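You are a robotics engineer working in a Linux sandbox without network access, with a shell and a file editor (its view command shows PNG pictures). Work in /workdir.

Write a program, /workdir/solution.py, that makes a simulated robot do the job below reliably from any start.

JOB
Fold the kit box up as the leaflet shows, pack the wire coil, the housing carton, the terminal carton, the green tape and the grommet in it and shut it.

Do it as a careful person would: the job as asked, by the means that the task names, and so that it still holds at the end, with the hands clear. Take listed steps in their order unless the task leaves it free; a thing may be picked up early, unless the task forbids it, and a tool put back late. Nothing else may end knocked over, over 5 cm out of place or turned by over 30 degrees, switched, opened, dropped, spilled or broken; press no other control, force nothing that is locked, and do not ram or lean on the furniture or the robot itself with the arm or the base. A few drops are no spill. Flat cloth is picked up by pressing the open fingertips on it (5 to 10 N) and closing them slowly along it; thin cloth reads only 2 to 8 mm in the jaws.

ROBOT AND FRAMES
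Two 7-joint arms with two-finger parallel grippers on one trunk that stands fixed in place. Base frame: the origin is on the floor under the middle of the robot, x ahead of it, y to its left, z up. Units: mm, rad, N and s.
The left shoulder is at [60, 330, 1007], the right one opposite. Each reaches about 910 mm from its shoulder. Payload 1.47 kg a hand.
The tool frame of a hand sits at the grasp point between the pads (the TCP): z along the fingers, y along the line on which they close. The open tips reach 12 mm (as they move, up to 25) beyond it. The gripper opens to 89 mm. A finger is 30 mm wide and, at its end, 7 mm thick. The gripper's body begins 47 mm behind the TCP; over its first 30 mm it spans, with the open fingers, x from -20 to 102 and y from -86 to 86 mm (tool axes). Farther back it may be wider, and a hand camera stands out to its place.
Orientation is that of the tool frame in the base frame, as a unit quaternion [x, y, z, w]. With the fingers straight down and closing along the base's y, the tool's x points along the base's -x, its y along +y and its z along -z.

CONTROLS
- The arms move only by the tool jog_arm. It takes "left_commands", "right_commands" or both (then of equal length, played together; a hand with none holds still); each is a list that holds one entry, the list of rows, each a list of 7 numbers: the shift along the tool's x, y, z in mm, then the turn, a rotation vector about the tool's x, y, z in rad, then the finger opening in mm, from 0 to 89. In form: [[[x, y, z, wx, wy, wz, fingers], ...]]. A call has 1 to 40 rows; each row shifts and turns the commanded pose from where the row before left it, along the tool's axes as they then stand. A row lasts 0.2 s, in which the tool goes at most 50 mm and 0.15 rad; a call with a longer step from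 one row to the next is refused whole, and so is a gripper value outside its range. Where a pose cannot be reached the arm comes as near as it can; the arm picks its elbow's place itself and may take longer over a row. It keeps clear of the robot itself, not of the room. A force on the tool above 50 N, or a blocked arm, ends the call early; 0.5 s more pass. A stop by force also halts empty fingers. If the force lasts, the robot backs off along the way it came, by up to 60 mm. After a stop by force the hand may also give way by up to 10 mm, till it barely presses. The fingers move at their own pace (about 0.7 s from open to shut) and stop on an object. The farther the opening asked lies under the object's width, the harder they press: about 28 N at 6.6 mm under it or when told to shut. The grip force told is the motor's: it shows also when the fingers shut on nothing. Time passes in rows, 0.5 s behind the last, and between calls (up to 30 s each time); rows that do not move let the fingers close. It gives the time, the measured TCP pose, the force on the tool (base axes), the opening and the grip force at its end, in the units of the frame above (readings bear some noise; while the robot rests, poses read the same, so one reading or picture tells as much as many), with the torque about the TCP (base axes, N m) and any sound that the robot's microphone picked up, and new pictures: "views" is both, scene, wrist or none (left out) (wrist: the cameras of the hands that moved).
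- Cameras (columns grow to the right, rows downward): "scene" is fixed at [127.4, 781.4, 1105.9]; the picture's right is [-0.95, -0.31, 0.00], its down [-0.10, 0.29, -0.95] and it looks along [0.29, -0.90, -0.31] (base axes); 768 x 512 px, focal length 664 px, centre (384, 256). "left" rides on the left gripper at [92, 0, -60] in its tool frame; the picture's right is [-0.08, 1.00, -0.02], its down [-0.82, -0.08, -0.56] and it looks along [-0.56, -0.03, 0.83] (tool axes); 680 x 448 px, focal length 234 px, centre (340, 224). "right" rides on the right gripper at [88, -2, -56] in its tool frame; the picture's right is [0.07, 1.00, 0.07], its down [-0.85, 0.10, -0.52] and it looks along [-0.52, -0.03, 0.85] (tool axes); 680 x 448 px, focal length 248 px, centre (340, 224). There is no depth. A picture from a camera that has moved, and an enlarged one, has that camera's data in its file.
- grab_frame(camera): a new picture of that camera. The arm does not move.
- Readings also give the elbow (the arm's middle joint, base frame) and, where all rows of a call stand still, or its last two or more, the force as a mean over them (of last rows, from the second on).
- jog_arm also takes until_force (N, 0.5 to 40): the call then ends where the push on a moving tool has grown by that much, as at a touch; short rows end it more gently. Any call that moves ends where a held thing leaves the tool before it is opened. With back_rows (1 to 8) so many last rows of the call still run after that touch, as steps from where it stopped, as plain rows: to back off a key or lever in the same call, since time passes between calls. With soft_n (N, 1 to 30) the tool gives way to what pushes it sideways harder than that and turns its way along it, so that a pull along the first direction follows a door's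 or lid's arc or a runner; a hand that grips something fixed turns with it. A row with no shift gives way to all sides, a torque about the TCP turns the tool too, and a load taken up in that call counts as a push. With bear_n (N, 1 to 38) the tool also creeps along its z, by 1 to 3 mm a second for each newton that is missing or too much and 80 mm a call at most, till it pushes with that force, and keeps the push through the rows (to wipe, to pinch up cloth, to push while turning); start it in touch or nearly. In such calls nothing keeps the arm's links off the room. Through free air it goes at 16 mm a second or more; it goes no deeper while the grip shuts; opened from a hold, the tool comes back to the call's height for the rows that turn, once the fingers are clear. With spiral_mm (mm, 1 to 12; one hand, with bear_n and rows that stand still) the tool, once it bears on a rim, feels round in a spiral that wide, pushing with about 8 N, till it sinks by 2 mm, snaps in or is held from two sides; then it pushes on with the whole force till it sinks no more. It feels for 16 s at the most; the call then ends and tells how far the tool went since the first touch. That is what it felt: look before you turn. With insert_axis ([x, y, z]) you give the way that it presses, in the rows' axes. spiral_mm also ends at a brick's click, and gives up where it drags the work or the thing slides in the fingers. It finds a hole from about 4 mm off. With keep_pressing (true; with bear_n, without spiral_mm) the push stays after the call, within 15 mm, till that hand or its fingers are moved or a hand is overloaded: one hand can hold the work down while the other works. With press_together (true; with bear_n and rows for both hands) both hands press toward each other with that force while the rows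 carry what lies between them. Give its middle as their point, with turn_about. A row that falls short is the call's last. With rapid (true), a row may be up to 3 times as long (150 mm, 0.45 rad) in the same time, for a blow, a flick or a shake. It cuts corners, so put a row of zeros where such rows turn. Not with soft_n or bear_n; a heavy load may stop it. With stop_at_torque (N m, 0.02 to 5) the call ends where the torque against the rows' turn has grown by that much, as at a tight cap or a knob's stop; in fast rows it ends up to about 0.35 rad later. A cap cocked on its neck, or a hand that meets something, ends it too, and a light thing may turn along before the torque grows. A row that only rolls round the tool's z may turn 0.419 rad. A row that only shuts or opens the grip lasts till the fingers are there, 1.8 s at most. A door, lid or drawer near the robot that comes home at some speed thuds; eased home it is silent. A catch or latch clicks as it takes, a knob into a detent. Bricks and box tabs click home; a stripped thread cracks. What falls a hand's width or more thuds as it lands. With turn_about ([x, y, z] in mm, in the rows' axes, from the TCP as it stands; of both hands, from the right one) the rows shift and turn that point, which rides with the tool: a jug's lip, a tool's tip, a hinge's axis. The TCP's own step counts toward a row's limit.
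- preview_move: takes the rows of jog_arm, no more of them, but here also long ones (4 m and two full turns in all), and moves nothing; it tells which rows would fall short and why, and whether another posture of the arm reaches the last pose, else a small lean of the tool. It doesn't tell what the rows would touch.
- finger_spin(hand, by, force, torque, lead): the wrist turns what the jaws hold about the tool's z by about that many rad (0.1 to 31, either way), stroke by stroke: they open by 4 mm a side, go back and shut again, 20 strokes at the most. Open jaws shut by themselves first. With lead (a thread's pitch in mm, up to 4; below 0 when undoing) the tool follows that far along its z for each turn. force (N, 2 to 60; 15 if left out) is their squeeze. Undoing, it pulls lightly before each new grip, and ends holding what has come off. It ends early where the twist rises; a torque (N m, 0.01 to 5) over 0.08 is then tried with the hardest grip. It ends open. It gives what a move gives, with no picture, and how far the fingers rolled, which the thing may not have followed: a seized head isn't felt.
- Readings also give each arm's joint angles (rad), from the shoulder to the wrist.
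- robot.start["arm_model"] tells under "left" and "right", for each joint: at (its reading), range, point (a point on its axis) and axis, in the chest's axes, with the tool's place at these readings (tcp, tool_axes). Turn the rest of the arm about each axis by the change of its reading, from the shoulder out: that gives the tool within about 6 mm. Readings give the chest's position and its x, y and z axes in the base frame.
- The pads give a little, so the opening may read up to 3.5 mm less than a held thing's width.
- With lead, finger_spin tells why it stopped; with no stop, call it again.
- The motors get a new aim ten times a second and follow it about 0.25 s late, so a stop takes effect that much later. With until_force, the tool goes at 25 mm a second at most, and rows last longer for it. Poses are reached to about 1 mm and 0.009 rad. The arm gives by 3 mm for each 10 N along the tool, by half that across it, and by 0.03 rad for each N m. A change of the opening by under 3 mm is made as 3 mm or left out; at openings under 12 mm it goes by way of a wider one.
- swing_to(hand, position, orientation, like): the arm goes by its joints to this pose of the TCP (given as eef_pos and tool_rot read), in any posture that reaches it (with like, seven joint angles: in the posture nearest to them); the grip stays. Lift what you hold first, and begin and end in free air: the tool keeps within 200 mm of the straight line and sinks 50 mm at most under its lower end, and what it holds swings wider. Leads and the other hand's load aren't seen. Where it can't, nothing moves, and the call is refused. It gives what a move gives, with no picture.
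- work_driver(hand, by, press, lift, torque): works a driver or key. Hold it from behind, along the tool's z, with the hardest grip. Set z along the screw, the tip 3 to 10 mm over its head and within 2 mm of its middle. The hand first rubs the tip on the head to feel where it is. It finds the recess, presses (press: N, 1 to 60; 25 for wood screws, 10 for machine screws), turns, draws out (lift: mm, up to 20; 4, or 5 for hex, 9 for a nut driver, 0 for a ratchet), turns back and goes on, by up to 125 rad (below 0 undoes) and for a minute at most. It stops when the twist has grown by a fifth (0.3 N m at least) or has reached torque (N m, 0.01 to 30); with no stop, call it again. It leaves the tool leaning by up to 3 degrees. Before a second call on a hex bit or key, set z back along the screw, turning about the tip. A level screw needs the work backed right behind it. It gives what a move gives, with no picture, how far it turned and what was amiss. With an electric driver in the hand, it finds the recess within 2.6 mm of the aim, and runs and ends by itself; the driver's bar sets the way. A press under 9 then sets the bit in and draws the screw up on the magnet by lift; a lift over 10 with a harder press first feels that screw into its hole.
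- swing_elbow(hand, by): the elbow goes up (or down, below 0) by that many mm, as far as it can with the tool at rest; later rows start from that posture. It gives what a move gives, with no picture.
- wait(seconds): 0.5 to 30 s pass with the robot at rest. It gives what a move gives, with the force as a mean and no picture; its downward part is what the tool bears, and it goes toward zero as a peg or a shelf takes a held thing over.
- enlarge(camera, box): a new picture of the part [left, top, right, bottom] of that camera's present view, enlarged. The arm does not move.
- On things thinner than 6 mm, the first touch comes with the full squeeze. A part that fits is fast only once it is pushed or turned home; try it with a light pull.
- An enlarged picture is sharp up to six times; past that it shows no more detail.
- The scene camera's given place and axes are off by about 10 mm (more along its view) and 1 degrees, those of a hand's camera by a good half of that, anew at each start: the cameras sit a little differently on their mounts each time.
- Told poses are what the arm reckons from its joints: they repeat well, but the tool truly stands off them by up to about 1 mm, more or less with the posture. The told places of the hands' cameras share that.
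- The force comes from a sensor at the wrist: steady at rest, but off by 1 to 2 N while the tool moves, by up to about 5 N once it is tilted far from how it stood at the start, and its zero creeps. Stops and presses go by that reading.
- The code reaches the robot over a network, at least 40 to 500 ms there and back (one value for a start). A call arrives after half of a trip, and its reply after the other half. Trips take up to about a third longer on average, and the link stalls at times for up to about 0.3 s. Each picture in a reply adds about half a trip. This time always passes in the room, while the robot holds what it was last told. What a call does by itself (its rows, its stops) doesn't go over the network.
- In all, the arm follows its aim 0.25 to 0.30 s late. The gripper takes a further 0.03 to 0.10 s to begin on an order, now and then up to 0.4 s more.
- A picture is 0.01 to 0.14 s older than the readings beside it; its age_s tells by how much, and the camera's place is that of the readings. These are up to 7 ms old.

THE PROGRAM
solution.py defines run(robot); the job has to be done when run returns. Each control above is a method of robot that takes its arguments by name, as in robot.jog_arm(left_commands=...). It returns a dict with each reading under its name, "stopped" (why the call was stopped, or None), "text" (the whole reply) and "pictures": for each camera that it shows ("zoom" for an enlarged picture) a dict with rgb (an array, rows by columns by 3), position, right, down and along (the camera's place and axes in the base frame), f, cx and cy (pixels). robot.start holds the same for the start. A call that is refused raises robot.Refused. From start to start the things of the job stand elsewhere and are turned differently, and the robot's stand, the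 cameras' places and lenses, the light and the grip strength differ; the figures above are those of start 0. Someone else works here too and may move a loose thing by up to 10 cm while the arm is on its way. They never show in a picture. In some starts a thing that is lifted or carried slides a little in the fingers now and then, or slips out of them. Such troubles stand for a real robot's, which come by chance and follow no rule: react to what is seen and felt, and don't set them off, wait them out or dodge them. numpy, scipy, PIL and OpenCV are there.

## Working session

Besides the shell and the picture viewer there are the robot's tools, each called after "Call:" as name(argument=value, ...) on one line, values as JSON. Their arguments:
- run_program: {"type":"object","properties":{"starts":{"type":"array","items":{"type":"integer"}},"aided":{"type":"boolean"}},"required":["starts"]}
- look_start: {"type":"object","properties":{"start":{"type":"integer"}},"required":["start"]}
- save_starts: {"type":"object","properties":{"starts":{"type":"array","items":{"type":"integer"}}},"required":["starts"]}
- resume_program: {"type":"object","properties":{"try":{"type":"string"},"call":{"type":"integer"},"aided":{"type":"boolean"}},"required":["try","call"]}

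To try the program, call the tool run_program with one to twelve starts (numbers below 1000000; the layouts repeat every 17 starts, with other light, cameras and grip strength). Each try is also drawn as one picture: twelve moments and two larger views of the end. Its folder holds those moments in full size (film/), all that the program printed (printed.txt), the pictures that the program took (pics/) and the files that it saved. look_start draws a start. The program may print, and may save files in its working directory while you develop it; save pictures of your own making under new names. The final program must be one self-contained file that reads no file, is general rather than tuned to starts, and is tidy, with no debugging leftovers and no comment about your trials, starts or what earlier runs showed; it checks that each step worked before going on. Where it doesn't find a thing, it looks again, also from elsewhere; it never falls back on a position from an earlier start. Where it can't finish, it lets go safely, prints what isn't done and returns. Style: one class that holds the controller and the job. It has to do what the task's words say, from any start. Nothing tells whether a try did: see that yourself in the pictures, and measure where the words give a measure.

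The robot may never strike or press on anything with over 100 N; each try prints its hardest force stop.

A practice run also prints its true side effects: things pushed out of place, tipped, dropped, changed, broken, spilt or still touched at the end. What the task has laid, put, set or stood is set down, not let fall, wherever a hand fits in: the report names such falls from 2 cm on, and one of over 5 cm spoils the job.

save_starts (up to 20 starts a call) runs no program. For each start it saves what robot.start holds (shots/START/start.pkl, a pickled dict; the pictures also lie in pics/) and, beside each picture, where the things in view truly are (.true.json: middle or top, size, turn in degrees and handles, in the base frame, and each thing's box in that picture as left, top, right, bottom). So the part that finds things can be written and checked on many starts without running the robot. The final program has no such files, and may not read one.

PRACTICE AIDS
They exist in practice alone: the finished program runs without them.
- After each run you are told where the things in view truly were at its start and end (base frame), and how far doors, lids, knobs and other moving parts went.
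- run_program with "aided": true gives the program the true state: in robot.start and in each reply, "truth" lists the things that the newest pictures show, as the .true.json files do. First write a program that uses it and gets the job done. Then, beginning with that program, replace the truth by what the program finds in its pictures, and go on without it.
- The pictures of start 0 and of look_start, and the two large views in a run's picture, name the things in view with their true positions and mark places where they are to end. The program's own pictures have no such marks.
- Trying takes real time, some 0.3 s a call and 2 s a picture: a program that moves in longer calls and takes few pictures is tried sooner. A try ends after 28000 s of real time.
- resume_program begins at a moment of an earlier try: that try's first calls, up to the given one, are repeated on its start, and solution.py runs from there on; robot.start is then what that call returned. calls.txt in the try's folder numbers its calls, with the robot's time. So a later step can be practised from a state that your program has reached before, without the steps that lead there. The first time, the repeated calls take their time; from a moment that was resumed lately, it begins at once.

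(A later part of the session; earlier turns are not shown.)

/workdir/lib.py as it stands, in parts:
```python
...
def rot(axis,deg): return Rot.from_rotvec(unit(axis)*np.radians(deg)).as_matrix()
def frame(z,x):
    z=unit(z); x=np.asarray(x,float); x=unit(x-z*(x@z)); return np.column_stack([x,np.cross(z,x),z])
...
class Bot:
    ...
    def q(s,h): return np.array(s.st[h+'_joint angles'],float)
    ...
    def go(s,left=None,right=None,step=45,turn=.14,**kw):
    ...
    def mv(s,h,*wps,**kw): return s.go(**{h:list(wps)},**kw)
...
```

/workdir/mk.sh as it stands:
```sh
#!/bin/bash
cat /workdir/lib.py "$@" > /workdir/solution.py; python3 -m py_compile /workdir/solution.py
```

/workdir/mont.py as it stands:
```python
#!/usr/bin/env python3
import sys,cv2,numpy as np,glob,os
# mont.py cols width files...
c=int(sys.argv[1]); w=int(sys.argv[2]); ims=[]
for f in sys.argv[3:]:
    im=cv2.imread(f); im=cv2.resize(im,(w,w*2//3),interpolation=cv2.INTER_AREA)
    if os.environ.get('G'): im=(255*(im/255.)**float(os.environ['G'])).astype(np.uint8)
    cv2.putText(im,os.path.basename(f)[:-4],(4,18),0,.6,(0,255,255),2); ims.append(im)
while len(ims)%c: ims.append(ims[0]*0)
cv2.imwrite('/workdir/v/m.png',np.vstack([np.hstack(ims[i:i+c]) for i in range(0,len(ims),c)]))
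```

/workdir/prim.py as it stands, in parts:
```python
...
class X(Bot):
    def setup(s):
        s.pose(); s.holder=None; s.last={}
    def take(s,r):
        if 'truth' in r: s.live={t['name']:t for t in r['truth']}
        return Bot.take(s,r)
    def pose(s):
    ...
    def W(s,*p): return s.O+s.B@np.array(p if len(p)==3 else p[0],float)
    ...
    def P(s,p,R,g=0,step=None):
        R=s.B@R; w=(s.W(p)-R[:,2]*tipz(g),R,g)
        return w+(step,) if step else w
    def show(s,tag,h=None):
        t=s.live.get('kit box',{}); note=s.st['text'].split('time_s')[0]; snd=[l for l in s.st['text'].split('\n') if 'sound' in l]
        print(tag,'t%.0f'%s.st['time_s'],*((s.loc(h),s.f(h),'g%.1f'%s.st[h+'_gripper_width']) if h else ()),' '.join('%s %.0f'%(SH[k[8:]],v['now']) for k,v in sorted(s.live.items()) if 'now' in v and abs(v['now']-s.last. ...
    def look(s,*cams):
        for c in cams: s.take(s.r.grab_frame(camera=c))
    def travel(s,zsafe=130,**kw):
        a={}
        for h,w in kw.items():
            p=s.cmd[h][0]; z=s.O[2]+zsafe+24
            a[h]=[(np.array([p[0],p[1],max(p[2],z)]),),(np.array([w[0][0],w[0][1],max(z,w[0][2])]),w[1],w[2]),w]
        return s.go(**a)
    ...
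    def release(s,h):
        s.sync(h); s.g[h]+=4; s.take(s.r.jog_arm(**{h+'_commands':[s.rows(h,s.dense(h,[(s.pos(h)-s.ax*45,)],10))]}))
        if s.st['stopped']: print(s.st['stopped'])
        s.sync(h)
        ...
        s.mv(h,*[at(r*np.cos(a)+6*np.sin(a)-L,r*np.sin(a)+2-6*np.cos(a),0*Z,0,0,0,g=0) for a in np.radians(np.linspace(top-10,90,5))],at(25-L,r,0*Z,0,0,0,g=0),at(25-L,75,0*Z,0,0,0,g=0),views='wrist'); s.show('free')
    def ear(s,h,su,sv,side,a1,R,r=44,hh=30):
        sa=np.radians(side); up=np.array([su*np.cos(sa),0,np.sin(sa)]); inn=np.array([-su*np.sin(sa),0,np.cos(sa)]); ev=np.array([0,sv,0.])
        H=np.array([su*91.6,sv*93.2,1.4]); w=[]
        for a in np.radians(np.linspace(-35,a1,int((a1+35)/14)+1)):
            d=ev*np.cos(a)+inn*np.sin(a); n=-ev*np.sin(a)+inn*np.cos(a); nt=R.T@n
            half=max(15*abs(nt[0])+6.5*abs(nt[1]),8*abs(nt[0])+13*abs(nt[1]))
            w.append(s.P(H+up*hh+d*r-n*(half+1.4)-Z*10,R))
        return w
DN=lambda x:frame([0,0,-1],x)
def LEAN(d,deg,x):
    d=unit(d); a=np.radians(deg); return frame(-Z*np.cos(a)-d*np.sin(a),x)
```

```bash
cd /workdir && ls runs/035_start6 runs/035_start6/pics; cat runs/035_start6/calls.txt | tail -13; python3 mont.py 3 600 runs/035_start6/a.png runs/035_start6/b.png $(ls runs/035_start6/pics/*right.png | tail -1)
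```

```text
runs/035_start6:
a.pkl
a.png
b.pkl
b.png
calls.txt
film
film.png
pics
printed.txt
solution.py

runs/035_start6/pics:
081_right.json
081_right.png
086_zoom.json
086_zoom.png
090_zoom.json
090_zoom.png
092_right.json
092_right.png
59 131.3 s jog_arm
60 133.0 s jog_arm
61 133.1 s grab_frame
62 134.4 s jog_arm
63 135.6 s jog_arm
64 136.8 s jog_arm
65 138.0 s jog_arm
66 138.1 s enlarge
67 139.9 s jog_arm
68 141.1 s jog_arm
69 141.2 s enlarge
70 142.6 s jog_arm
71 142.7 s grab_frame
```

View /workdir/v/m.png

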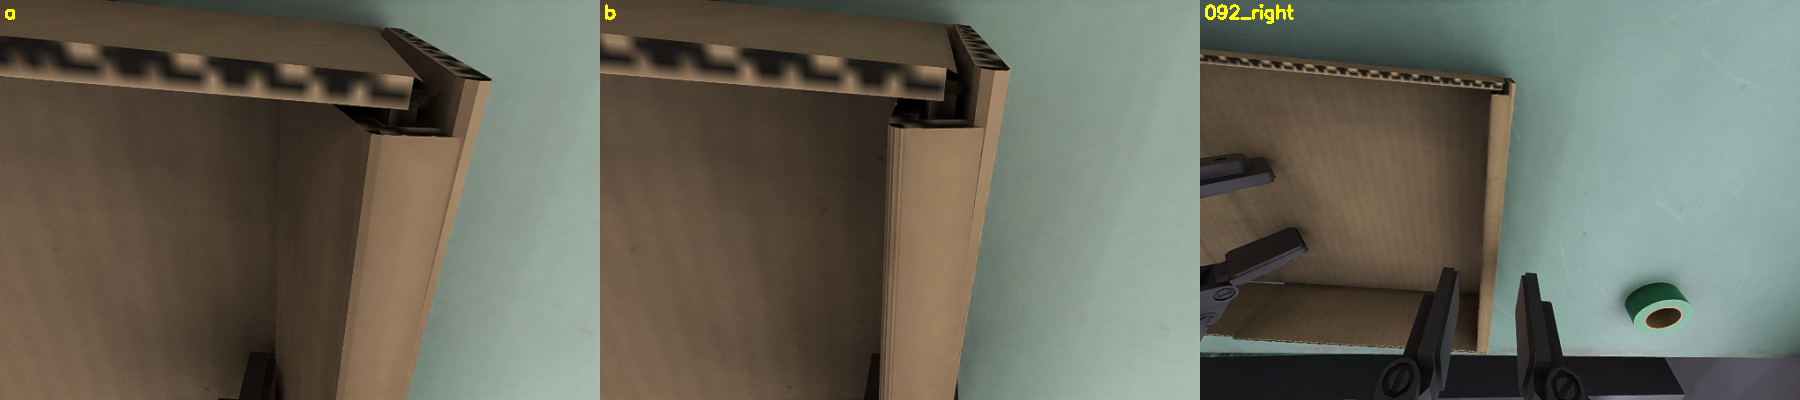

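```bash
cd /workdir; cat > exp/r.py <<'E'
def run(robot):
    b=X(robot); b.look(F); b.setup(); b.g[K]=50; b.g[F]=33
    Rt=lambda t:LEAN([0,-1,0],t,[1,0,0])
    ey=lambda t:np.array([0,np.cos(np.radians(t)),np.sin(np.radians(t))])
    S=lambda v,z,g,t:b.P(np.array([0,v,z])+ey(t)*g/2,Rt(t),g)
    known=set(b.st)
    def extra(r): print({k:v for k,v in r.items() if k not in known})
    b.mv(F,S(-99,8,36,0),(None,)); b.show('low',F)
    extra(b.mv(F,*[S(-98,7,g,0) for g in (28,22,16,8,0)],(None,),(None,),views='none')); b.show('g',F); print(b.st['text'])
    extra(b.mv(F,S(-110,14,30,0),(None,),S(-110,62,30,0))); b.show('open',F)
    b.mv(F,S(-93,62,0,0),(None,))
    for z in (54,51,48,45,42):
        extra(b.mv(F,S(-93,z,0,0),(None,))); b.show('press',F)
    b.mv(F,S(-93,70,0,0),(None,)); b.show('up',F)
E
./mk.sh prim.py steps.py exp/r.py
```

```text
(no output)
```

Call:
resume_program(try="034_start6", call=60, aided=true)

```text
start 6: the program ran to its end; ended at 145 s after 11 calls; force stops 0; side effects: kit box is still touched; picture: runs/036_start6/film.png
truly, at the start (base frame, mm): kit box middle [480.0, -121.0, 743.0], turned -10.0 degrees; wire coil middle [689.0, -198.0, 750.0]; kit box inside top [480.0, -120.0, 744.0], turned -10.0 degrees; housing carton middle [555.0, 378.0, 756.0], turned 58.0 degrees; terminal carton middle [589.0, -448.0, 755.0], turned 42.0 degrees; green tape middle [369.0, -362.0, 750.0], turned 28.0 degrees; grommet middle [632.0, 497.0, 754.0], turned 156.0 degrees; kit box front wall middle [458.0, -242.0, 743.0], turned to -0.0 degrees (shut 90.0, open 0.0); kit box left front ear middle [343.0, -221.0, 743.0], turned to -0.0 degrees (shut 90.0, open 0.0); kit box wall top middle [453.0, -270.0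, 743.0], turned to -0.0 degrees (shut 90.0, open 0.0); kit box inner wall middle [448.0, -298.0, 743.0], turned to 0.0 degrees (shut 90.0, open 0.0); kit box left side middle [364.0, -100.0, 743.0], turned to 0.0 degrees (shut 90.0, open 0.0); kit box left lid wing middle [418.0, 137.0, 743.0], turned to 0.0 degrees (shut 90.0, open 0.0); kit box left back ear middle [386.0, 19.0, 743.0], turned to 0.0 degrees (shut 90.0, open 0.0); kit box right front ear middle [573.0, -263.0, 743.0], turned to -0.0 degrees (shut 90.0, open 0.0); kit box right side middle [595.0, -142.0, 743.0], turned to 0.0 degrees (shut 90.0, open 0.0)
truly, at the end (base frame, mm): kit box middle [492.0, -120.0, 743.0], turned -8.0 degrees; wire coil middle [689.0, -198.0, 750.0]; kit box inside top [492.0, -118.0, 744.0], turned -8.0 degrees; housing carton middle [555.0, 378.0, 756.0], turned 58.0 degrees; terminal carton middle [589.0, -448.0, 755.0], turned 42.0 degrees; green tape middle [369.0, -362.0, 750.0], turned 28.0 degrees; grommet middle [632.0, 497.0, 754.0], turned 156.0 degrees; kit box wall top middle [478.0, -213.0, 794.0], turned to 89.5 degrees (shut 90.0, open 0.0); kit box back wall middle [509.0, 1.0, 743.0], turned to 0.0 degrees (shut 90.0, open 0.0); kit box inner wall middle [479.0, -209.0, 769.0], turned to 89.7 degrees (shut 90.0, open 0.0); kit box front wall middle [478.0, -216.0, 768.0], turned to 89.4 degrees (shut 90.0, open 0.0); kit box right front ear middle [540.0, -221.0, 768.0], turned to 89.6 degrees (shut 90.0, open 0.0); kit box left back ear middle [418.0, 13.0, 768.0], turned to -0.4 degrees (shut 90.0, open 0.0); kit box right side middle [582.0, -133.0, 768.0], turned to 90.0 degrees (shut 90.0, open 0.0); kit box left side middle [401.0, -107.0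, 768.0], turned to 89.2 degrees (shut 90.0, open 0.0); kit box right back ear middle [617.0, -23.0, 768.0], turned to -42.4 degrees (shut 90.0, open 0.0)
truly, parts that move: kit box front wall turns from 90 (shut) to 0 (open) degrees: -0 at the start, -0 to 90.5 on the way, 89.4 at the end; kit box left front ear turns from 90 (shut) to 0 (open) degrees: -0 at the start, -0 to -0 on the way, -0 at the end; kit box wall top turns from 90 (shut) to 0 (open) degrees: -0 at the start, -0 to 97.1 on the way, 89.5 at the end; kit box inner wall turns from 90 (shut) to 0 (open) degrees: 0 at the start, 0 to 108.7 on the way, 89.7 at the end; kit box left side turns from 90 (shut) to 0 (open) degrees: 0 at the start, 0 to 91.3 on the way, 89.2 at the end; kit box left lid wing turns from 90 (shut) to 0 (open) degrees: 0 at the start, 0 to 0 on the way, 0 at the end; kit box left back ear turns from 90 (shut) to 0 (open) degrees: 0 at the start, -0.4 to 0 on the way, -0.4 at the end; kit box right front ear turns from 90 (shut) to 0 (open) degrees: -0 at the start, -0 to 90.1 on the way, 89.6 at the end
low t134 [ -0.5 -80.5   7.9] [-1.1  2.1  1.4] g36.4 FW 88 in 50 LS 91 rbe -42 rfe 90 RS 90 top 97
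{'left_mean force': [-0.95, 0.07, 30.23], 'right_mean force': [1.32, 8.38, 1.51]}
g t136 [  0.2 -93.7   7.8] [-0.   8.9  1.2] g9.4 in 109 LS 89 top 72
time_s: 136.4
left_eef_pos: [501.2, -55.7, 770.1]
left_tool_rot: [-0.616, 0.704, -0.24, -0.26]
left_ft_force: [-0.9, -0.1, 30.3]
left_mean force: [-0.95, 0.07, 30.23]
left_still pressing with: 27.6
left_ft_torque: [-0.08, 0.25, 0.06]
left_gripper_width: 52.5
left_grip_force: 8.4
left_joint angles: [0.714, 0.6, -0.173, 1.937, 1.342, 0.747, -2.227]
left_elbow: [222.9, 200.9, 1220.1]
right_eef_pos: [478.7, -212.8, 773.3]
right_tool_rot: [0.998, -0.071, -0.001, -0.003]
right_ft_force: [1.2, 8.8, 1.2]
right_mean force: [1.32, 8.38, 1.51]
right_ft_torque: [-0.01, -0.04, -0.28]
right_gripper_width: 9.4
right_grip_force: 20.9
right_joint angles: [0.18, 0.246, 0.087, 2.377, -0.03, 0.52, 0.431]
right_elbow: [179.0, -304.1, 1278.9]
right joints allow a turn about the tool's z of: [2.793, -4.189]
chest position: [-0.4, 0.3, 1007.0]
chest axes: [[1.0, 0.0, 0.0005], [0.0, 1.0, -0.0003], [-0.0005, 0.0003, 1.0]]
{}
open t138 [  0.3 -94.6  62.2] [ 0.5 -0.  -0.2] g30.4 in 101 top 78
{'heard': 'click, click'}
press t140 [  0.6 -92.8  55.9] [ 0.1 -0.4  4.2] g0.0 in 97 top 82
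{}
press t141 [  0.6 -92.4  55.7] [-3.7 -1.1 10.2] g0.0 
{}
press t142 [  1.  -91.9  55.5] [-5.4 -1.1 15.6] g0.0 FW 90
{}
press t143 [  1.1 -91.7  55.1] [-9.5 -2.1 22.3] g0.0 in 92 top 87
{}
press t144 [  0.9 -91.7  54.8] [-11.5  -2.8  26.9] g0.0 in 90 top 89
up t145 [  0.1 -93.5  70.1] [0.4 0.1 0.3] g0.0
```

```bash
cd /workdir; tail -3 runs/036_start6/calls.txt
```

```text
69 142.9 s jog_arm
70 143.9 s jog_arm
71 144.9 s jog_arm
```

View /workdir/v/layouts.png

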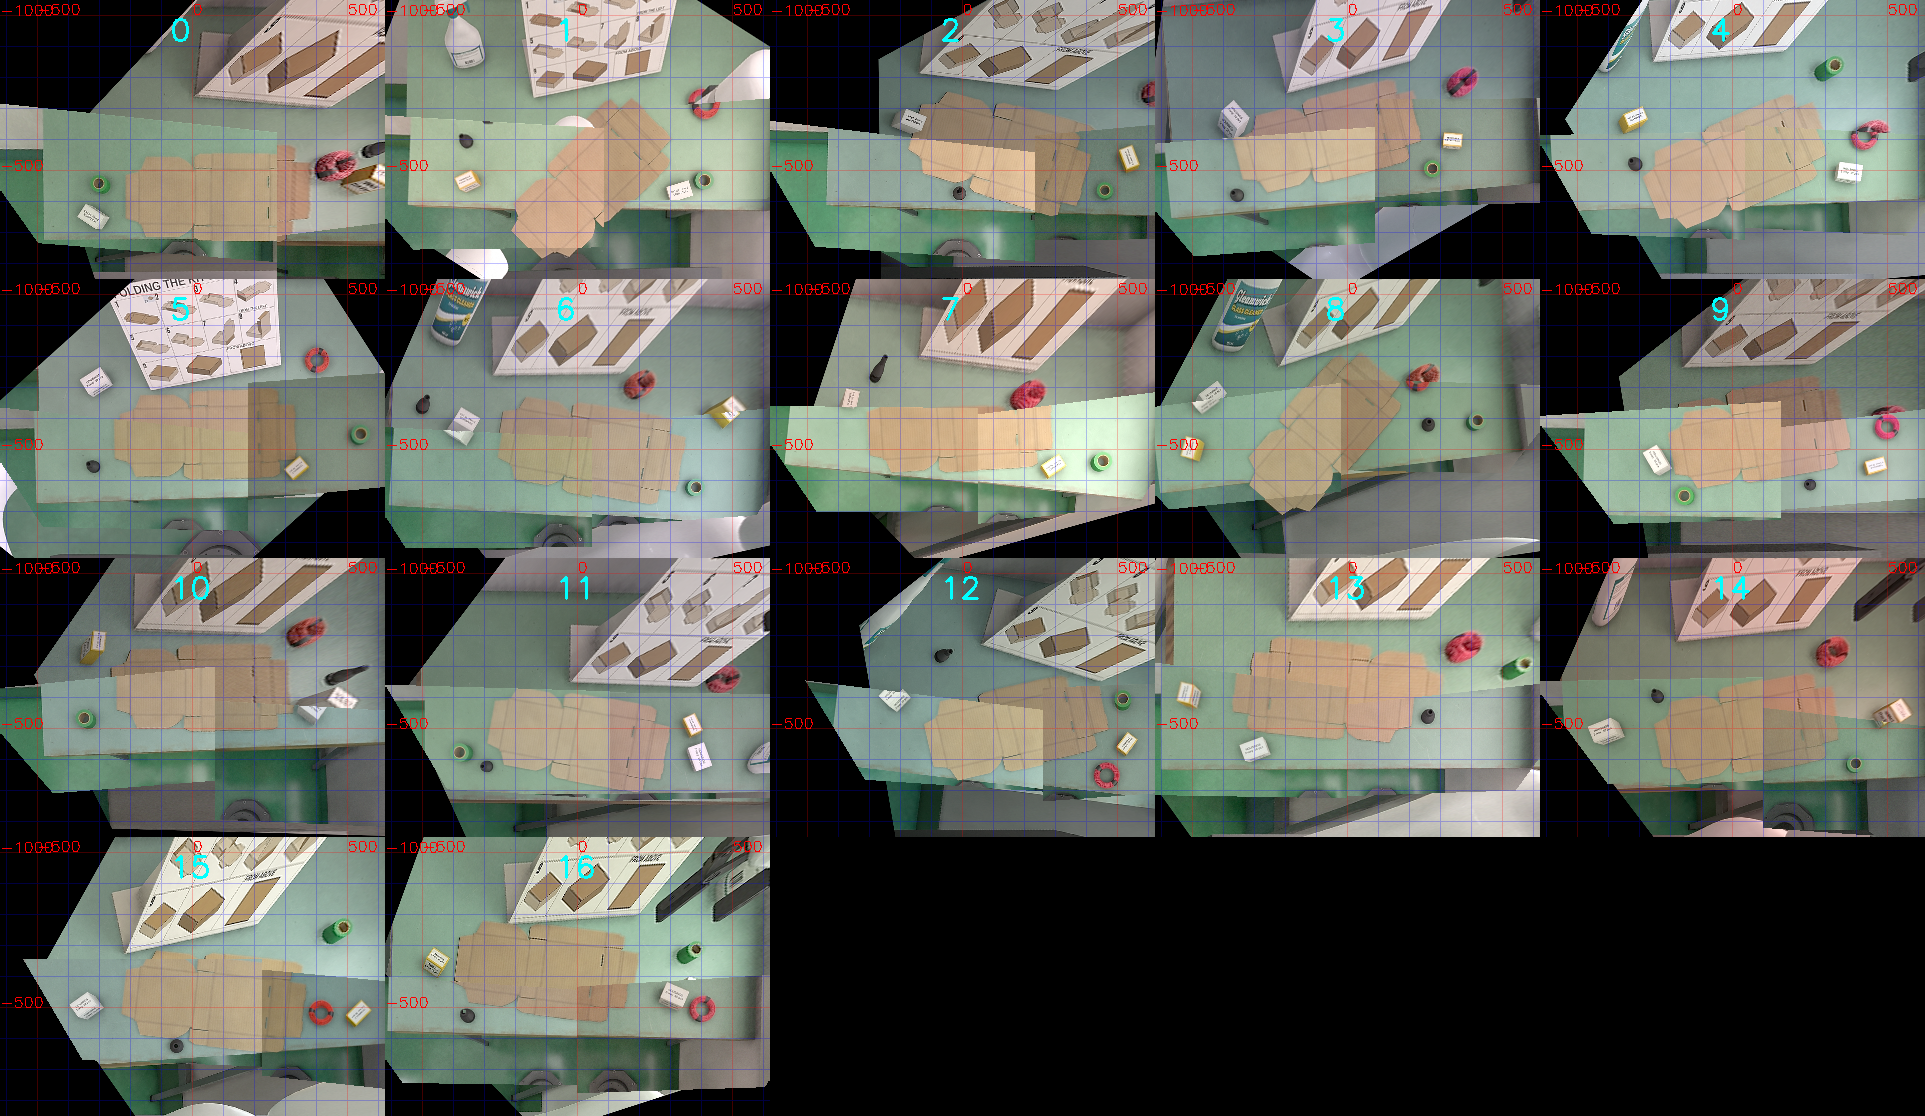

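```bash
cd /workdir
cat >> steps.py <<'E'
U=np.array([1.,0,0]); V=np.array([0,1.,0])
def pinch(b):
    R=DN([1,0,0])
    b.mv(F,b.P((0,-93.5,62),R,36),(None,),b.P((0,-93.5,15),R,36),b.P((0,-93.5,15),R,0),(None,),(None,)); b.show('pinch',F)
def back_ears(b):
    R=DN([1,0,0])
    for su in (1,-1):
        w=b.ear(K,su,1,90,155,R,a0=-65)
        b.travel(zsafe=70,left=w[0]); b.mv(K,*w); b.show('ear',K); b.take(b.r.wait(seconds=2))
        b.mv(K,*w[::-1][:7],(w[-7][0]+Z*60,)); b.show('ear free')
def lidframe(be):
    a=np.radians(be); l=np.array([0,np.cos(a),np.sin(a)]); n=np.cross(U,l)
    return (lambda u,s,d=0:np.array([u,96.5,1.4])+l*(s-96.5)+n*d),l,n
def back_wall(b):
    R=DN([1,0,0]); RL=LEAN([0,1,0],45,[0,-1,0])
    b.travel(zsafe=80,left=b.P((0,410,55),RL))
    T=rot(U,14); c=np.array([0,-97,0.])
    b.mv(F,b.P(c+Z*15+T@np.array([0,3.5,15]),T@R),turn=.05,views='both'); b.show('tilt',F); print(b.live.get('kit box lid flap'))
    b.mv(K,b.P((0,335,55),RL))
    b.mv(K,b.P((0,325,75),RL))
    b.go(right=[b.P((0,-93.5,15),R)],left=[b.P((0,305,95),RL,0,6)],turn=.05); b.show('down',K)
    b.mv(K,*[b.P(lidframe(a)[0](0,np.interp(a,[30,60],[335,310]),-12),RL) for a in range(30,101,10)]); b.show('up',K)
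    b.take(b.r.wait(seconds=3))
    b.mv(K,*[b.P(lidframe(a)[0](0,np.interp(a,[40,70],[355,310]),-12),RL) for a in range(90,39,-10)],b.P(lidframe(35)[0](0,400,-12),RL),views='both'); b.show('free',K)
def wing(b,su,be,top=135,tau=42,cam=-1,hold=3):
    at,l,n=lidframe(be); t=np.radians(tau)
    def w(deg,g,back=0):
        a=np.radians(deg); d=su*U*np.cos(a)+n*np.sin(a); z=-(l*np.cos(t)+d*np.sin(t))
        return b.P(at(su*86.8,292)+d*22-z*back,frame(z,cam*d),g)
    b.travel(zsafe=270,left=w(0,60,70))
    b.mv(K,w(0,60),w(0,0),(None,),(None,)); b.show('grip',K); print(b.q(K))
    for a in (45,90,top):
        b.mv(K,*[w(x,0) for x in np.linspace(a-45,a,7)[1:]]); b.show('tw',K); print(b.q(K),b.st['left_ft_torque'])
    b.take(b.r.wait(seconds=hold))
    b.mv(K,*[w(x,0) for x in np.linspace(top,85,7)[1:]],w(85,24),(None,),w(85,24,70)); b.show('rel',K)
E
sed -i 's/def ear(s,h,su,sv,side,a1,R,r=44,hh=30):/def ear(s,h,su,sv,side,a1,R,r=44,hh=30,a0=-35):/; s/np.linspace(-35,a1,int((a1+35)\/14)+1)/np.linspace(a0,a1,int((a1-a0)\/14)+1)/' prim.py
sed -i "s/snd=\[l for l in s.st\['text'\].split('\\\\n') if 'sound' in l\]/snd=[l for l in s.st['text'].split('\\\\n') if 'heard' in l]/" prim.py; grep -c heard prim.py
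cat > exp/r.py <<'E'
def run(robot):
    b=X(robot); b.look('scene'); b.setup(); b.g[K]=50; b.g[F]=0
    pinch(b); b.ax=b.R(K)[:,2]*.5-Z*.5; b.release(K); b.pose()
    back_ears(b); back_wall(b)
    be=b.live['kit box back wall']['now']
    wing(b,-1,be); wing(b,1,be); b.look('scene')
E
./mk.sh prim.py steps.py exp/r.py
```

```text
1
```

Call:
resume_program(try="036_start6", call=71, aided=true)

```text
start 6: the program crashed; ended at 192 s after 19 calls; force stops 0; side effects: kit box front is still touched; kit box inner is still touched; picture: runs/037_start6/film.png
truly, at the start (base frame, mm): kit box middle [480.0, -121.0, 743.0], turned -10.0 degrees; wire coil middle [689.0, -198.0, 750.0]; kit box inside top [480.0, -120.0, 744.0], turned -10.0 degrees; housing carton middle [555.0, 378.0, 756.0], turned 58.0 degrees; terminal carton middle [589.0, -448.0, 755.0], turned 42.0 degrees; green tape middle [369.0, -362.0, 750.0], turned 28.0 degrees; grommet middle [632.0, 497.0, 754.0], turned 156.0 degrees; kit box front wall middle [458.0, -242.0, 743.0], turned to -0.0 degrees (shut 90.0, open 0.0); kit box left front ear middle [343.0, -221.0, 743.0], turned to -0.0 degrees (shut 90.0, open 0.0); kit box wall top middle [453.0, -270.0, 743.0], turned to -0.0 degrees (shut 90.0, open 0.0); kit box inner wall middle [448.0, -298.0, 743.0], turned to 0.0 degrees (shut 90.0, open 0.0); kit box left side middle [364.0, -100.0, 743.0], turned to 0.0 degrees (shut 90.0, open 0.0); kit box left lid wing middle [418.0, 137.0, 743.0], turned to 0.0 degrees (shut 90.0, open 0.0); kit box left back ear middle [386.0, 19.0, 743.0], turned to 0.0 degrees (shut 90.0, open 0.0); kit box right front ear middle [573.0, -263.0, 743.0], turned to -0.0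 degrees (shut 90.0, open 0.0); kit box right side middle [595.0, -142.0, 743.0], turned to 0.0 degrees (shut 90.0, open 0.0)
truly, at the end (base frame, mm): kit box middle [492.0, -120.0, 743.0], turned -8.0 degrees; wire coil middle [689.0, -198.0, 750.0]; kit box inside top [492.0, -118.0, 745.0], turned -8.0 degrees; housing carton middle [555.0, 378.0, 756.0], turned 58.0 degrees; green tape middle [369.0, -362.0, 750.0], turned 28.0 degrees; grommet middle [632.0, 497.0, 754.0], turned 156.0 degrees; kit box inner wall middle [480.0, -209.0, 769.0], turned to 90.9 degrees (shut 90.0, open 0.0); kit box front wall middle [479.0, -215.0, 769.0], turned to 89.8 degrees (shut 90.0, open 0.0); kit box wall top middle [480.0, -212.0, 795.0], turned to 89.7 degrees (shut 90.0, open 0.0); kit box left front ear middle [418.0, -204.0, 769.0], turned to 89.6 degrees (shut 90.0, open 0.0); kit box right front ear middle [542.0, -220.0, 769.0], turned to 89.6 degrees (shut 90.0, open 0.0); kit box lid flap middle [533.0, 187.0, 884.0], turned to 1.3 degrees (shut 90.0, open 0.0); kit box left side middle [401.0, -107.0, 769.0], turned to 89.2 degrees (shut 90.0, open 0.0); kit box right side middle [583.0, -132.0, 769.0], turned to 90.0 degrees (shut 90.0, open 0.0); kit box lid middle [521.0, 94.0, 822.0], turned to -0.8 degrees (shut 90.0, open 0.0); kit box left back ear middle [442.0, -17.0, 769.0], turned to 86.3 degrees (shut 90.0, open 0.0)
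truly, parts that move: kit box front wall turns from 90 (shut) to 0 (open) degrees: -0 at the start, -0 to 90.5 on the way, 89.8 at the end; kit box left front ear turns from 90 (shut) to 0 (open) degrees: -0 at the start, -0 to 89.6 on the way, 89.6 at the end; kit box wall top turns from 90 (shut) to 0 (open) degrees: -0 at the start, -0 to 97.1 on the way, 89.7 at the end; kit box inner wall turns from 90 (shut) to 0 (open) degrees: 0 at the start, 0 to 108.7 on the way, 90.9 at the end; kit box left side turns from 90 (shut) to 0 (open) degrees: 0 at the start, 0 to 91.3 on the way, 89.2 at the end; kit box left lid wing turns from 90 (shut) to 0 (open) degrees: 0 at the start, 0 to 0 on the way, 0 at the end; kit box left back ear turns from 90 (shut) to 0 (open) degrees: 0 at the start, -0.4 to 153.5 on the way, 86.3 at the end; kit box right front ear turns from 90 (shut) to 0 (open) degrees: -0 at the start, -0 to 90.1 on the way, 89.6 at the end
pinch t148 [ -0.7 -93.5  13.9] [-0.2 -0.   0.3] g9.4 FW 90 in 91 LS 89 rbe -42 rfe 90 RS 90 top 90
ear t158 [57.3 60.6 21.7] [-0.6  0.6 -0.5] g0.0 rbe 155
ear free t163 rbe 87
ear t169 [-56.1  60.8  22. ] [ 0.7  0.5 -0.3] g0.0 lbe 153
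ear free t174 lbe 86
tilt t180 [  0.1 -96.7  30.4] [-0.1 -0.  -0.3] g9.1 lid -2 box [ 0. -3. 40.] -8.0 14
{'name': 'kit box lid flap', 'centre': [538.0, 220.0, 845.0], 'handles': [[540.0, 233.0, 847.0]], 'moves': 'turns', 'axis': [0.99, -0.13, 0.0], 'pivot': [536.0, 199.0, 842.0], 'now': 0.0, 'shut_open': [90.0, 0.0]}
down t183 [  0.9 304.3  95.7] [-0.2  0.8 -0.9] g0.0 lid 14 flap 2 box [-0. -0.  4.] -8.0 1
up t186 [  0.3  70.3 214.6] [-0.3  0.8  0.3] g0.0 lid 12
free t192 [  0.4 351.2 166.3] [-0.1  0.3  0.1] g0.0 lfe 90 lid -1
Traceback (most recent call last):
  File "solution.py", line 283, in run
    be=b.live['kit box back wall']['now']
       ~~~~~~^^^^^^^^^^^^^^^^^^^^^
KeyError: 'kit box back wall'
```

```bash
cd /workdir && tail -20 runs/037_start6/calls.txt | tr '\n' ';'; python3 mont.py 3 600 $(ls runs/037_start6/pics/*.png | tail -6)
```

```text
71 144.9 s jog_arm;72 145.0 s grab_frame;73 147.9 s jog_arm;74 149.5 s jog_arm;75 153.7 s jog_arm;76 157.6 s jog_arm;77 160.2 s wait;78 162.6 s jog_arm;79 164.8 s jog_arm;80 168.6 s jog_arm;81 171.2 s wait;82 173.6 s jog_arm;83 177.5 s jog_arm;84 179.9 s jog_arm;85 181.0 s jog_arm;86 181.8 s jog_arm;87 183.4 s jog_arm;88 185.8 s jog_arm;89 189.4 s wait;90 191.8 s jog_arm;
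```

View /workdir/v/m.png

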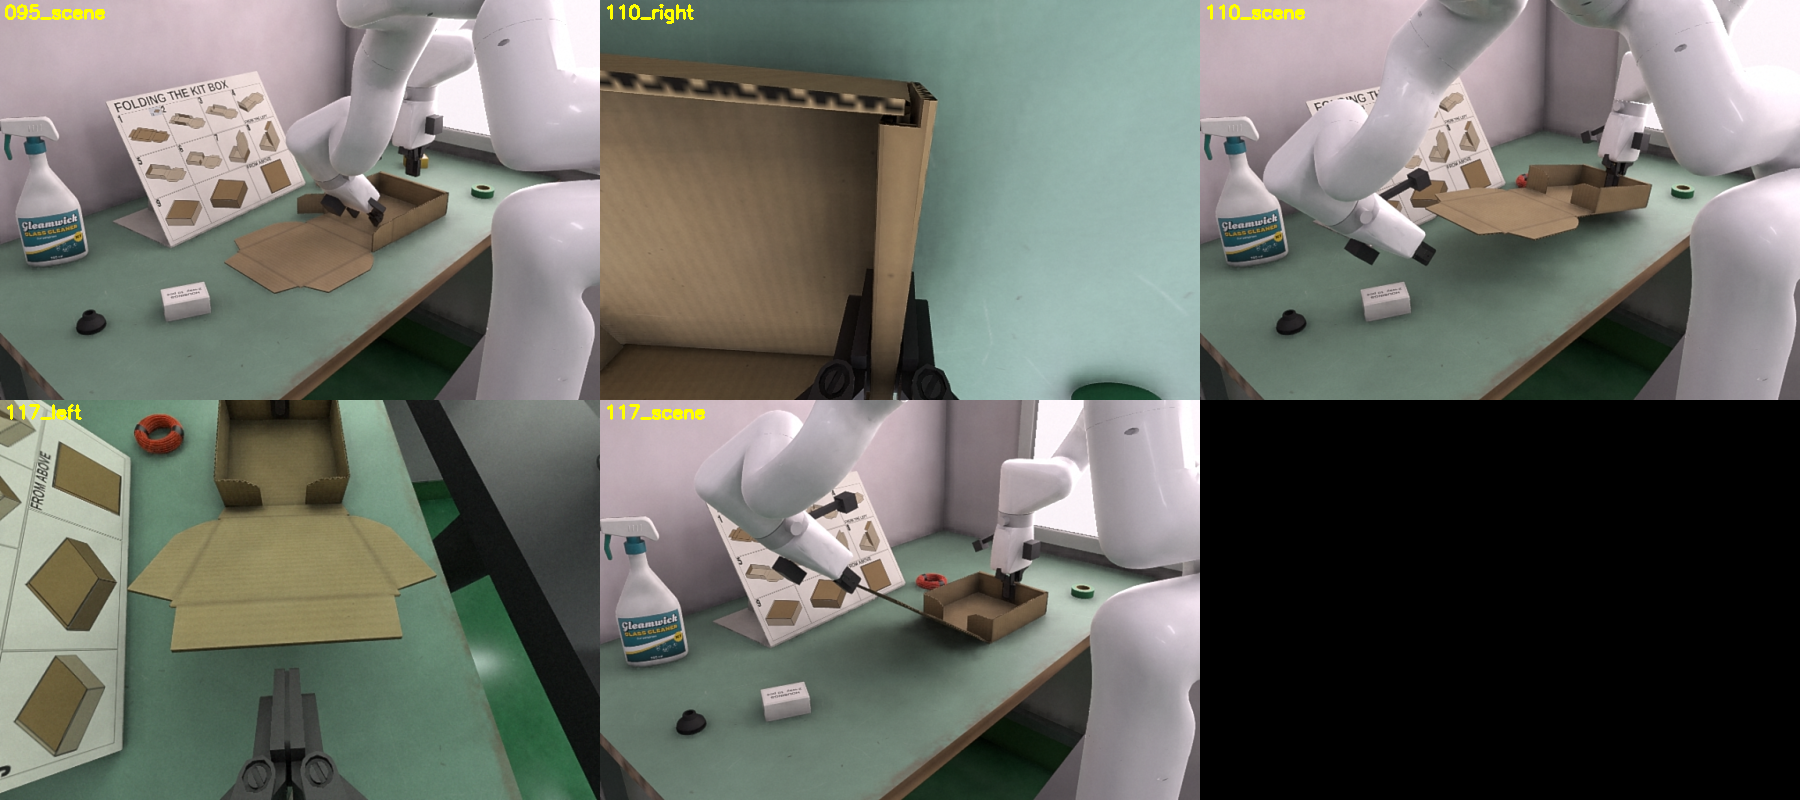

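```bash
cd /workdir; sed -i 's/at(su\*86.8,292)/at(su*86.8,296)/; s/b.travel(zsafe=270,left=w(0,60,70))/b.travel(zsafe=215,left=w(0,60,60))/' steps.py
cat > exp/r.py <<'E'
def run(robot):
    b=X(robot); b.setup(); b.g[K]=0; b.g[F]=0
    b.B=rot(Z,-8); b.O=np.array([492,-119.5,741.3])
    wing(b,-1,33.5,tau=28); wing(b,1,33.5,tau=28); b.look('scene'); b.show('end')
E
./mk.sh prim.py steps.py exp/r.py
```

```text
(no output)
```

Call:
resume_program(try="037_start6", call=90, aided=true)

```text
start 6: the program ran to its end; ended at 214 s after 8 calls; force stops 0; side effects: kit box front is still touched; kit box inner is still touched; picture: runs/038_start6/film.png
truly, at the start (base frame, mm): kit box middle [480.0, -121.0, 743.0], turned -10.0 degrees; wire coil middle [689.0, -198.0, 750.0]; kit box inside top [480.0, -120.0, 744.0], turned -10.0 degrees; housing carton middle [555.0, 378.0, 756.0], turned 58.0 degrees; terminal carton middle [589.0, -448.0, 755.0], turned 42.0 degrees; green tape middle [369.0, -362.0, 750.0], turned 28.0 degrees; grommet middle [632.0, 497.0, 754.0], turned 156.0 degrees; kit box front wall middle [458.0, -242.0, 743.0], turned to -0.0 degrees (shut 90.0, open 0.0); kit box left front ear middle [343.0, -221.0, 743.0], turned to -0.0 degrees (shut 90.0, open 0.0); kit box wall top middle [453.0, -270.0, 743.0], turned to -0.0 degrees (shut 90.0, open 0.0); kit box inner wall middle [448.0, -298.0, 743.0], turned to 0.0 degrees (shut 90.0, open 0.0); kit box left side middle [364.0, -100.0, 743.0], turned to 0.0 degrees (shut 90.0, open 0.0); kit box left lid wing middle [418.0, 137.0, 743.0], turned to 0.0 degrees (shut 90.0, open 0.0); kit box left back ear middle [386.0, 19.0, 743.0], turned to 0.0 degrees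 (shut 90.0, open 0.0); kit box right front ear middle [573.0, -263.0, 743.0], turned to -0.0 degrees (shut 90.0, open 0.0); kit box right side middle [595.0, -142.0, 743.0], turned to 0.0 degrees (shut 90.0, open 0.0)
truly, at the end (base frame, mm): kit box middle [492.0, -119.0, 743.0], turned -7.0 degrees; wire coil middle [689.0, -198.0, 750.0]; kit box inside top [492.0, -117.0, 745.0], turned -7.0 degrees; housing carton middle [555.0, 378.0, 756.0], turned 58.0 degrees; green tape middle [369.0, -362.0, 750.0], turned 28.0 degrees; grommet middle [632.0, 497.0, 754.0], turned 156.0 degrees; kit box inner wall middle [480.0, -209.0, 769.0], turned to 90.9 degrees (shut 90.0, open 0.0); kit box front wall middle [479.0, -215.0, 769.0], turned to 89.7 degrees (shut 90.0, open 0.0); kit box wall top middle [480.0, -212.0, 794.0], turned to 89.7 degrees (shut 90.0, open 0.0); kit box left front ear middle [418.0, -204.0, 769.0], turned to 89.6 degrees (shut 90.0, open 0.0); kit box right front ear middle [542.0, -220.0, 769.0], turned to 89.6 degrees (shut 90.0, open 0.0); kit box left side middle [401.0, -107.0, 769.0], turned to 89.2 degrees (shut 90.0, open 0.0); kit box right side middle [583.0, -131.0, 769.0], turned to 90.0 degrees (shut 90.0, open 0.0); kit box lid flap middle [532.0, 193.0, 876.0], turned to -1.5 degrees (shut 90.0, open 0.0); kit box right lid wing middle [626.0, 86.0, 820.0], turned to 0.0 degrees (shut 90.0, open 0.0); kit box left back ear middle [441.0, -17.0, 769.0], turned to 86.2 degrees (shut 90.0, open 0.0)
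truly, parts that move: kit box front wall turns from 90 (shut) to 0 (open) degrees: -0 at the start, -0 to 90.4 on the way, 89.7 at the end; kit box left front ear turns from 90 (shut) to 0 (open) degrees: -0 at the start, -0 to 90 on the way, 89.6 at the end; kit box wall top turns from 90 (shut) to 0 (open) degrees: -0 at the start, -0 to 89.7 on the way, 89.7 at the end; kit box inner wall turns from 90 (shut) to 0 (open) degrees: 0 at the start, 0 to 90.9 on the way, 90.9 at the end; kit box left side turns from 90 (shut) to 0 (open) degrees: 0 at the start, 0 to 89.2 on the way, 89.2 at the end; kit box left lid wing turns from 90 (shut) to 0 (open) degrees: 0 at the start, 0 to 133.1 on the way, 76 at the end; kit box left back ear turns from 90 (shut) to 0 (open) degrees: 0 at the start, -0.4 to 153.5 on the way, 86.2 at the end; kit box right front ear turns from 90 (shut) to 0 (open) degrees: -0 at the start, -0 to 89.9 on the way, 89.6 at the end
grip t198 [-108.1  261.9  111.6] [0.3 0.  0.4] g2.8 FW 90 in 91 lfe 90 LS 89 rfe 90 RS 90 top 90
[ 0.7 -0.2 -0.6  2.8  1.7  0.8 -1.3]
tw t199 [-102.   254.3  124.5] [-0.6  0.3 -0.7] g3.1 lw 44
[ 0.6 -0.3 -0.3  2.7  1.1  0.5  0.1] [-0.06, -0.09, -0.25]
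tw t201 [-86.3 251.7 130.6] [-0.6 -0.3 -0.7] g3.1 lw 90
[ 0.5 -0.1 -0.2  2.4  0.6  0.9  1.2] [-0.13, -0.02, -0.19]
tw t203 [-71.1 255.7 125.2] [-2.7  1.6  0.9] g3.1 lw 133 flap -14 box [1. 1. 3.] -8.0 1
[ 0.4  0.3 -0.3  2.   0.7  1.4  1.8] [-0.22, -0.45, -0.54]
rel t211 [-91.2 286.  191.2] [-0.1  0.6  0.3] g24.1 lw 76 lid -2 flap -2
SHORT left [-44.1   3.6  87.3] ['left hand out of reach, approached as far as the arm can: row 12 (row 12: the arm is stretched; short by 7.0 mm and 0.052 rad)']
```

```bash
cd /workdir && python3 - <<'E'
s=open('steps.py').read()
s=s[:s.index('def wing(')]+'''def wing(b,su,be,top=135,cam=-1,hold=3):
    at,l,n=lidframe(be)
    def w(deg,g,back=0,tau=None):
        t=np.radians(tau or np.interp(deg,[15,120],[8,40]))
        a=np.radians(deg); d=su*U*np.cos(a)+n*np.sin(a); z=-(l*np.cos(t)+d*np.sin(t))
        return b.P(at(su*86.8,295)+d*24-z*back,frame(z,cam*d),g)
    b.mv(K,w(0,60,70))
    b.mv(K,w(0,60),w(0,0),(None,),(None,)); b.show('grip',K); print(b.q(K))
    for a in (45,90,top):
        b.mv(K,*[w(x,0) for x in np.linspace(a-45,a,7)[1:]]); b.show('tw',K); print(b.q(K),b.st['left_ft_torque'])
    b.take(b.r.wait(seconds=hold))
    b.mv(K,*[w(x,0,0,40) for x in np.linspace(top,85,7)[1:]],w(85,24,0,40),(None,),w(85,24,90,40)); b.show('rel',K)
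def flap(b,be,hold=8):
    def w(be,fl,g,back=0):
        at,l,n=lidframe(be); d=lidframe(be+fl)[1]
        return b.P(at(0,330.3)+d*(16+back),frame(-d,U),g)
    b.mv(K,(b.W(0,420,240),),w(be,0,60,60))
    b.mv(K,w(be,0,60),w(be,0,0),(None,),(None,)); b.show('grip',K); print(b.q(K))
    b.mv(K,*[w(be*(1-t),110*t,0) for t in np.linspace(0,1,12)[1:]]); b.show('down',K)
    b.mv(K,w(0,110,0,8)); b.show('slide',K)
    R=DN([1,0,0]); c=np.array([0,330.3,1.4])
    O=lambda v,z,g:b.P(c+[0,v-g/2,z],R,g)
    for a in [(-2,26,10),(-4,28,40),(-12,26,60),(-22,21,60),(-30,14,60),(-34,6,60),(-34,2,60)]:
        b.mv(K,O(*a),(None,)); b.show('o',K)
    b.take(b.r.wait(seconds=hold)); b.look('scene')
    b.mv(K,O(-30,16,60),O(-20,26,60),O(0,32,60),O(20,50,60),O(20,150,60),step=10); b.show('rel',K)
'''
open('steps.py','w').write(s)
E
tail -9 runs/038_start6/calls.txt | tr '\n' ';'
cat > exp/r.py <<'E'
def run(robot):
    b=X(robot); b.setup(); b.g[K]=24; b.g[F]=0
    b.B=rot(Z,-7.7); b.O=np.array([492,-119.5,741.3])
    wing(b,1,32); flap(b,32); b.look('scene'); b.show('end')
E
./mk.sh prim.py steps.py exp/r.py
```

```text
90 191.8 s jog_arm;91 195.9 s jog_arm;92 197.5 s jog_arm;93 199.3 s jog_arm;94 201.1 s jog_arm;95 202.9 s jog_arm;96 206.5 s wait;97 210.6 s jog_arm;98 213.7 s jog_arm;
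```

Call:
resume_program(try="038_start6", call=97, aided=true)

```text
start 6: the program ran to its end; ended at 260 s after 22 calls; force stops 0; side effects: kit box front is still touched; kit box inner is still touched; picture: runs/039_start6/film.png
truly, at the start (base frame, mm): kit box middle [480.0, -121.0, 743.0], turned -10.0 degrees; wire coil middle [689.0, -198.0, 750.0]; kit box inside top [480.0, -120.0, 744.0], turned -10.0 degrees; housing carton middle [555.0, 378.0, 756.0], turned 58.0 degrees; terminal carton middle [589.0, -448.0, 755.0], turned 42.0 degrees; green tape middle [369.0, -362.0, 750.0], turned 28.0 degrees; grommet middle [632.0, 497.0, 754.0], turned 156.0 degrees; kit box front wall middle [458.0, -242.0, 743.0], turned to -0.0 degrees (shut 90.0, open 0.0); kit box left front ear middle [343.0, -221.0, 743.0], turned to -0.0 degrees (shut 90.0, open 0.0); kit box wall top middle [453.0, -270.0, 743.0], turned to -0.0 degrees (shut 90.0, open 0.0); kit box inner wall middle [448.0, -298.0, 743.0], turned to 0.0 degrees (shut 90.0, open 0.0); kit box left side middle [364.0, -100.0, 743.0], turned to 0.0 degrees (shut 90.0, open 0.0); kit box left lid wing middle [418.0, 137.0, 743.0], turned to 0.0 degrees (shut 90.0, open 0.0); kit box left back ear middle [386.0, 19.0, 743.0], turned to 0.0 degrees (shut 90.0, open 0.0); kit box right front ear middle [573.0, -263.0, 743.0], turned to -0.0 degrees (shut 90.0, open 0.0); kit box right side middle [595.0, -142.0, 743.0], turned to 0.0 degrees (shut 90.0, open 0.0)
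truly, at the end (base frame, mm): kit box middle [492.0, -120.0, 743.0], turned -7.0 degrees; wire coil middle [689.0, -198.0, 750.0]; kit box inside top [492.0, -118.0, 745.0], turned -7.0 degrees; housing carton middle [555.0, 378.0, 756.0], turned 58.0 degrees; terminal carton middle [589.0, -448.0, 755.0], turned 42.0 degrees; green tape middle [369.0, -362.0, 750.0], turned 28.0 degrees; grommet middle [632.0, 497.0, 754.0], turned 156.0 degrees; kit box inner wall middle [480.0, -209.0, 770.0], turned to 91.0 degrees (shut 90.0, open 0.0); kit box front wall middle [480.0, -216.0, 769.0], turned to 89.5 degrees (shut 90.0, open 0.0); kit box wall top middle [480.0, -212.0, 795.0], turned to 89.5 degrees (shut 90.0, open 0.0); kit box right front ear middle [542.0, -220.0, 769.0], turned to 89.6 degrees (shut 90.0, open 0.0); kit box left side middle [401.0, -108.0, 769.0], turned to 89.2 degrees (shut 90.0, open 0.0); kit box right side middle [583.0, -132.0, 769.0], turned to 90.0 degrees (shut 90.0, open 0.0); kit box lid flap middle [534.0, 203.0, 763.0], turned to 103.0 degrees (shut 90.0, open 0.0); kit box lid middle [523.0, 117.0, 743.0], turned to -1.0 degrees (shut 90.0, open 0.0); kit box right lid wing middle [615.0, 109.0, 763.0], turned to 76.5 degrees (shut 90.0, open 0.0)
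truly, parts that move: kit box front wall turns from 90 (shut) to 0 (open) degrees: -0 at the start, -0 to 89.9 on the way, 89.5 at the end; kit box left front ear turns from 90 (shut) to 0 (open) degrees: -0 at the start, -0 to -0 on the way, -0 at the end; kit box wall top turns from 90 (shut) to 0 (open) degrees: -0 at the start, -0 to 89.7 on the way, 89.5 at the end; kit box inner wall turns from 90 (shut) to 0 (open) degrees: 0 at the start, 0 to 91 on the way, 91 at the end; kit box left side turns from 90 (shut) to 0 (open) degrees: 0 at the start, 0 to 89.2 on the way, 89.2 at the end; kit box left lid wing turns from 90 (shut) to 0 (open) degrees: 0 at the start, 0 to 133.1 on the way, 75.9 at the end; kit box left back ear turns from 90 (shut) to 0 (open) degrees: 0 at the start, 0 to 86.3 on the way, 86.2 at the end; kit box right front ear turns from 90 (shut) to 0 (open) degrees: -0 at the start, -0 to 89.6 on the way, 89.6 at the end
grip t216 [111.1 265.  106.5] [-0.2  1.9  1.4] g2.8 FW 90 in 91 LS 89 lid -2 rfe 90 RS 90 top 90
[ 0.2  0.9 -0.3  1.3  1.1  1.6  2.5]
tw t218 [104.4 256.  120.9] [0.3 0.9 1.5] g3.1 lid 3 rw 44
[ 0.2  0.8 -0.3  1.3  0.9  1.6  1.9] [-0.36, -0.07, 0.51]
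tw t219 [ 86.8 251.6 127.1] [-0.6 -0.2  1.7] g3.1 lid 8 rw 90
[ 0.5  0.5 -0.4  1.7  0.7  1.1  1.2] [-0.6, 0.15, 0.14]
tw t222 [ 69.8 256.1 121.7] [-0.4  1.2  2.1] g3.1 lid 5 rw 134
[ 0.5  0.2 -0.2  2.2  1.2  0.4  0.2] [-0.25, 0.35, -0.27]
rel t229 [ 94.4 279.  212.1] [ 0.1  0.6 -1.1] g24.1 lid -1 rw 77
grip t235 [  0.8 308.3 133.6] [-0.3  0.5  0.3] g2.8 lw 76
[ 0.1  0.4 -0.3  2.   1.1  1.4 -0.9]
down t238 [  1.7 325.   16.8] [-0.4  1.7  0.3] g3.1 flap 110
slide t239 [  0.1 324.   23.7] [-0.4  4.4 -0.5] g3.1 
o t240 [  1.7 324.5  28.1] [0.3 4.2 0.1] g10.5 flap 91
o t241 [  0.7 308.1  29.8] [0.4 5.1 0.1] g40.2 flap 94
o t242 [  1.3 291.3  28.5] [-0.2  6.6  0.3] g61.6 flap 111 box [ 1. -2.  2.] -8.0 0
o t243 [  1.4 279.5  23.5] [-0.3  4.7  0.6] g60.9 flap 132
o t244 [  1.5 270.3  17.1] [0.5 3.6 1.7] g60.9 flap 152
o t245 [  1.  266.4   9. ] [0.4 2.4 2.2] g60.9 flap 169
o t246 [  1.  266.1   6.5] [-1.7  2.2  6.1] g61.2 flap 172
rel t260 [  0.8 321.1 151.6] [-0.   0.8 -0.8] g60.5 flap 103
end t260
```

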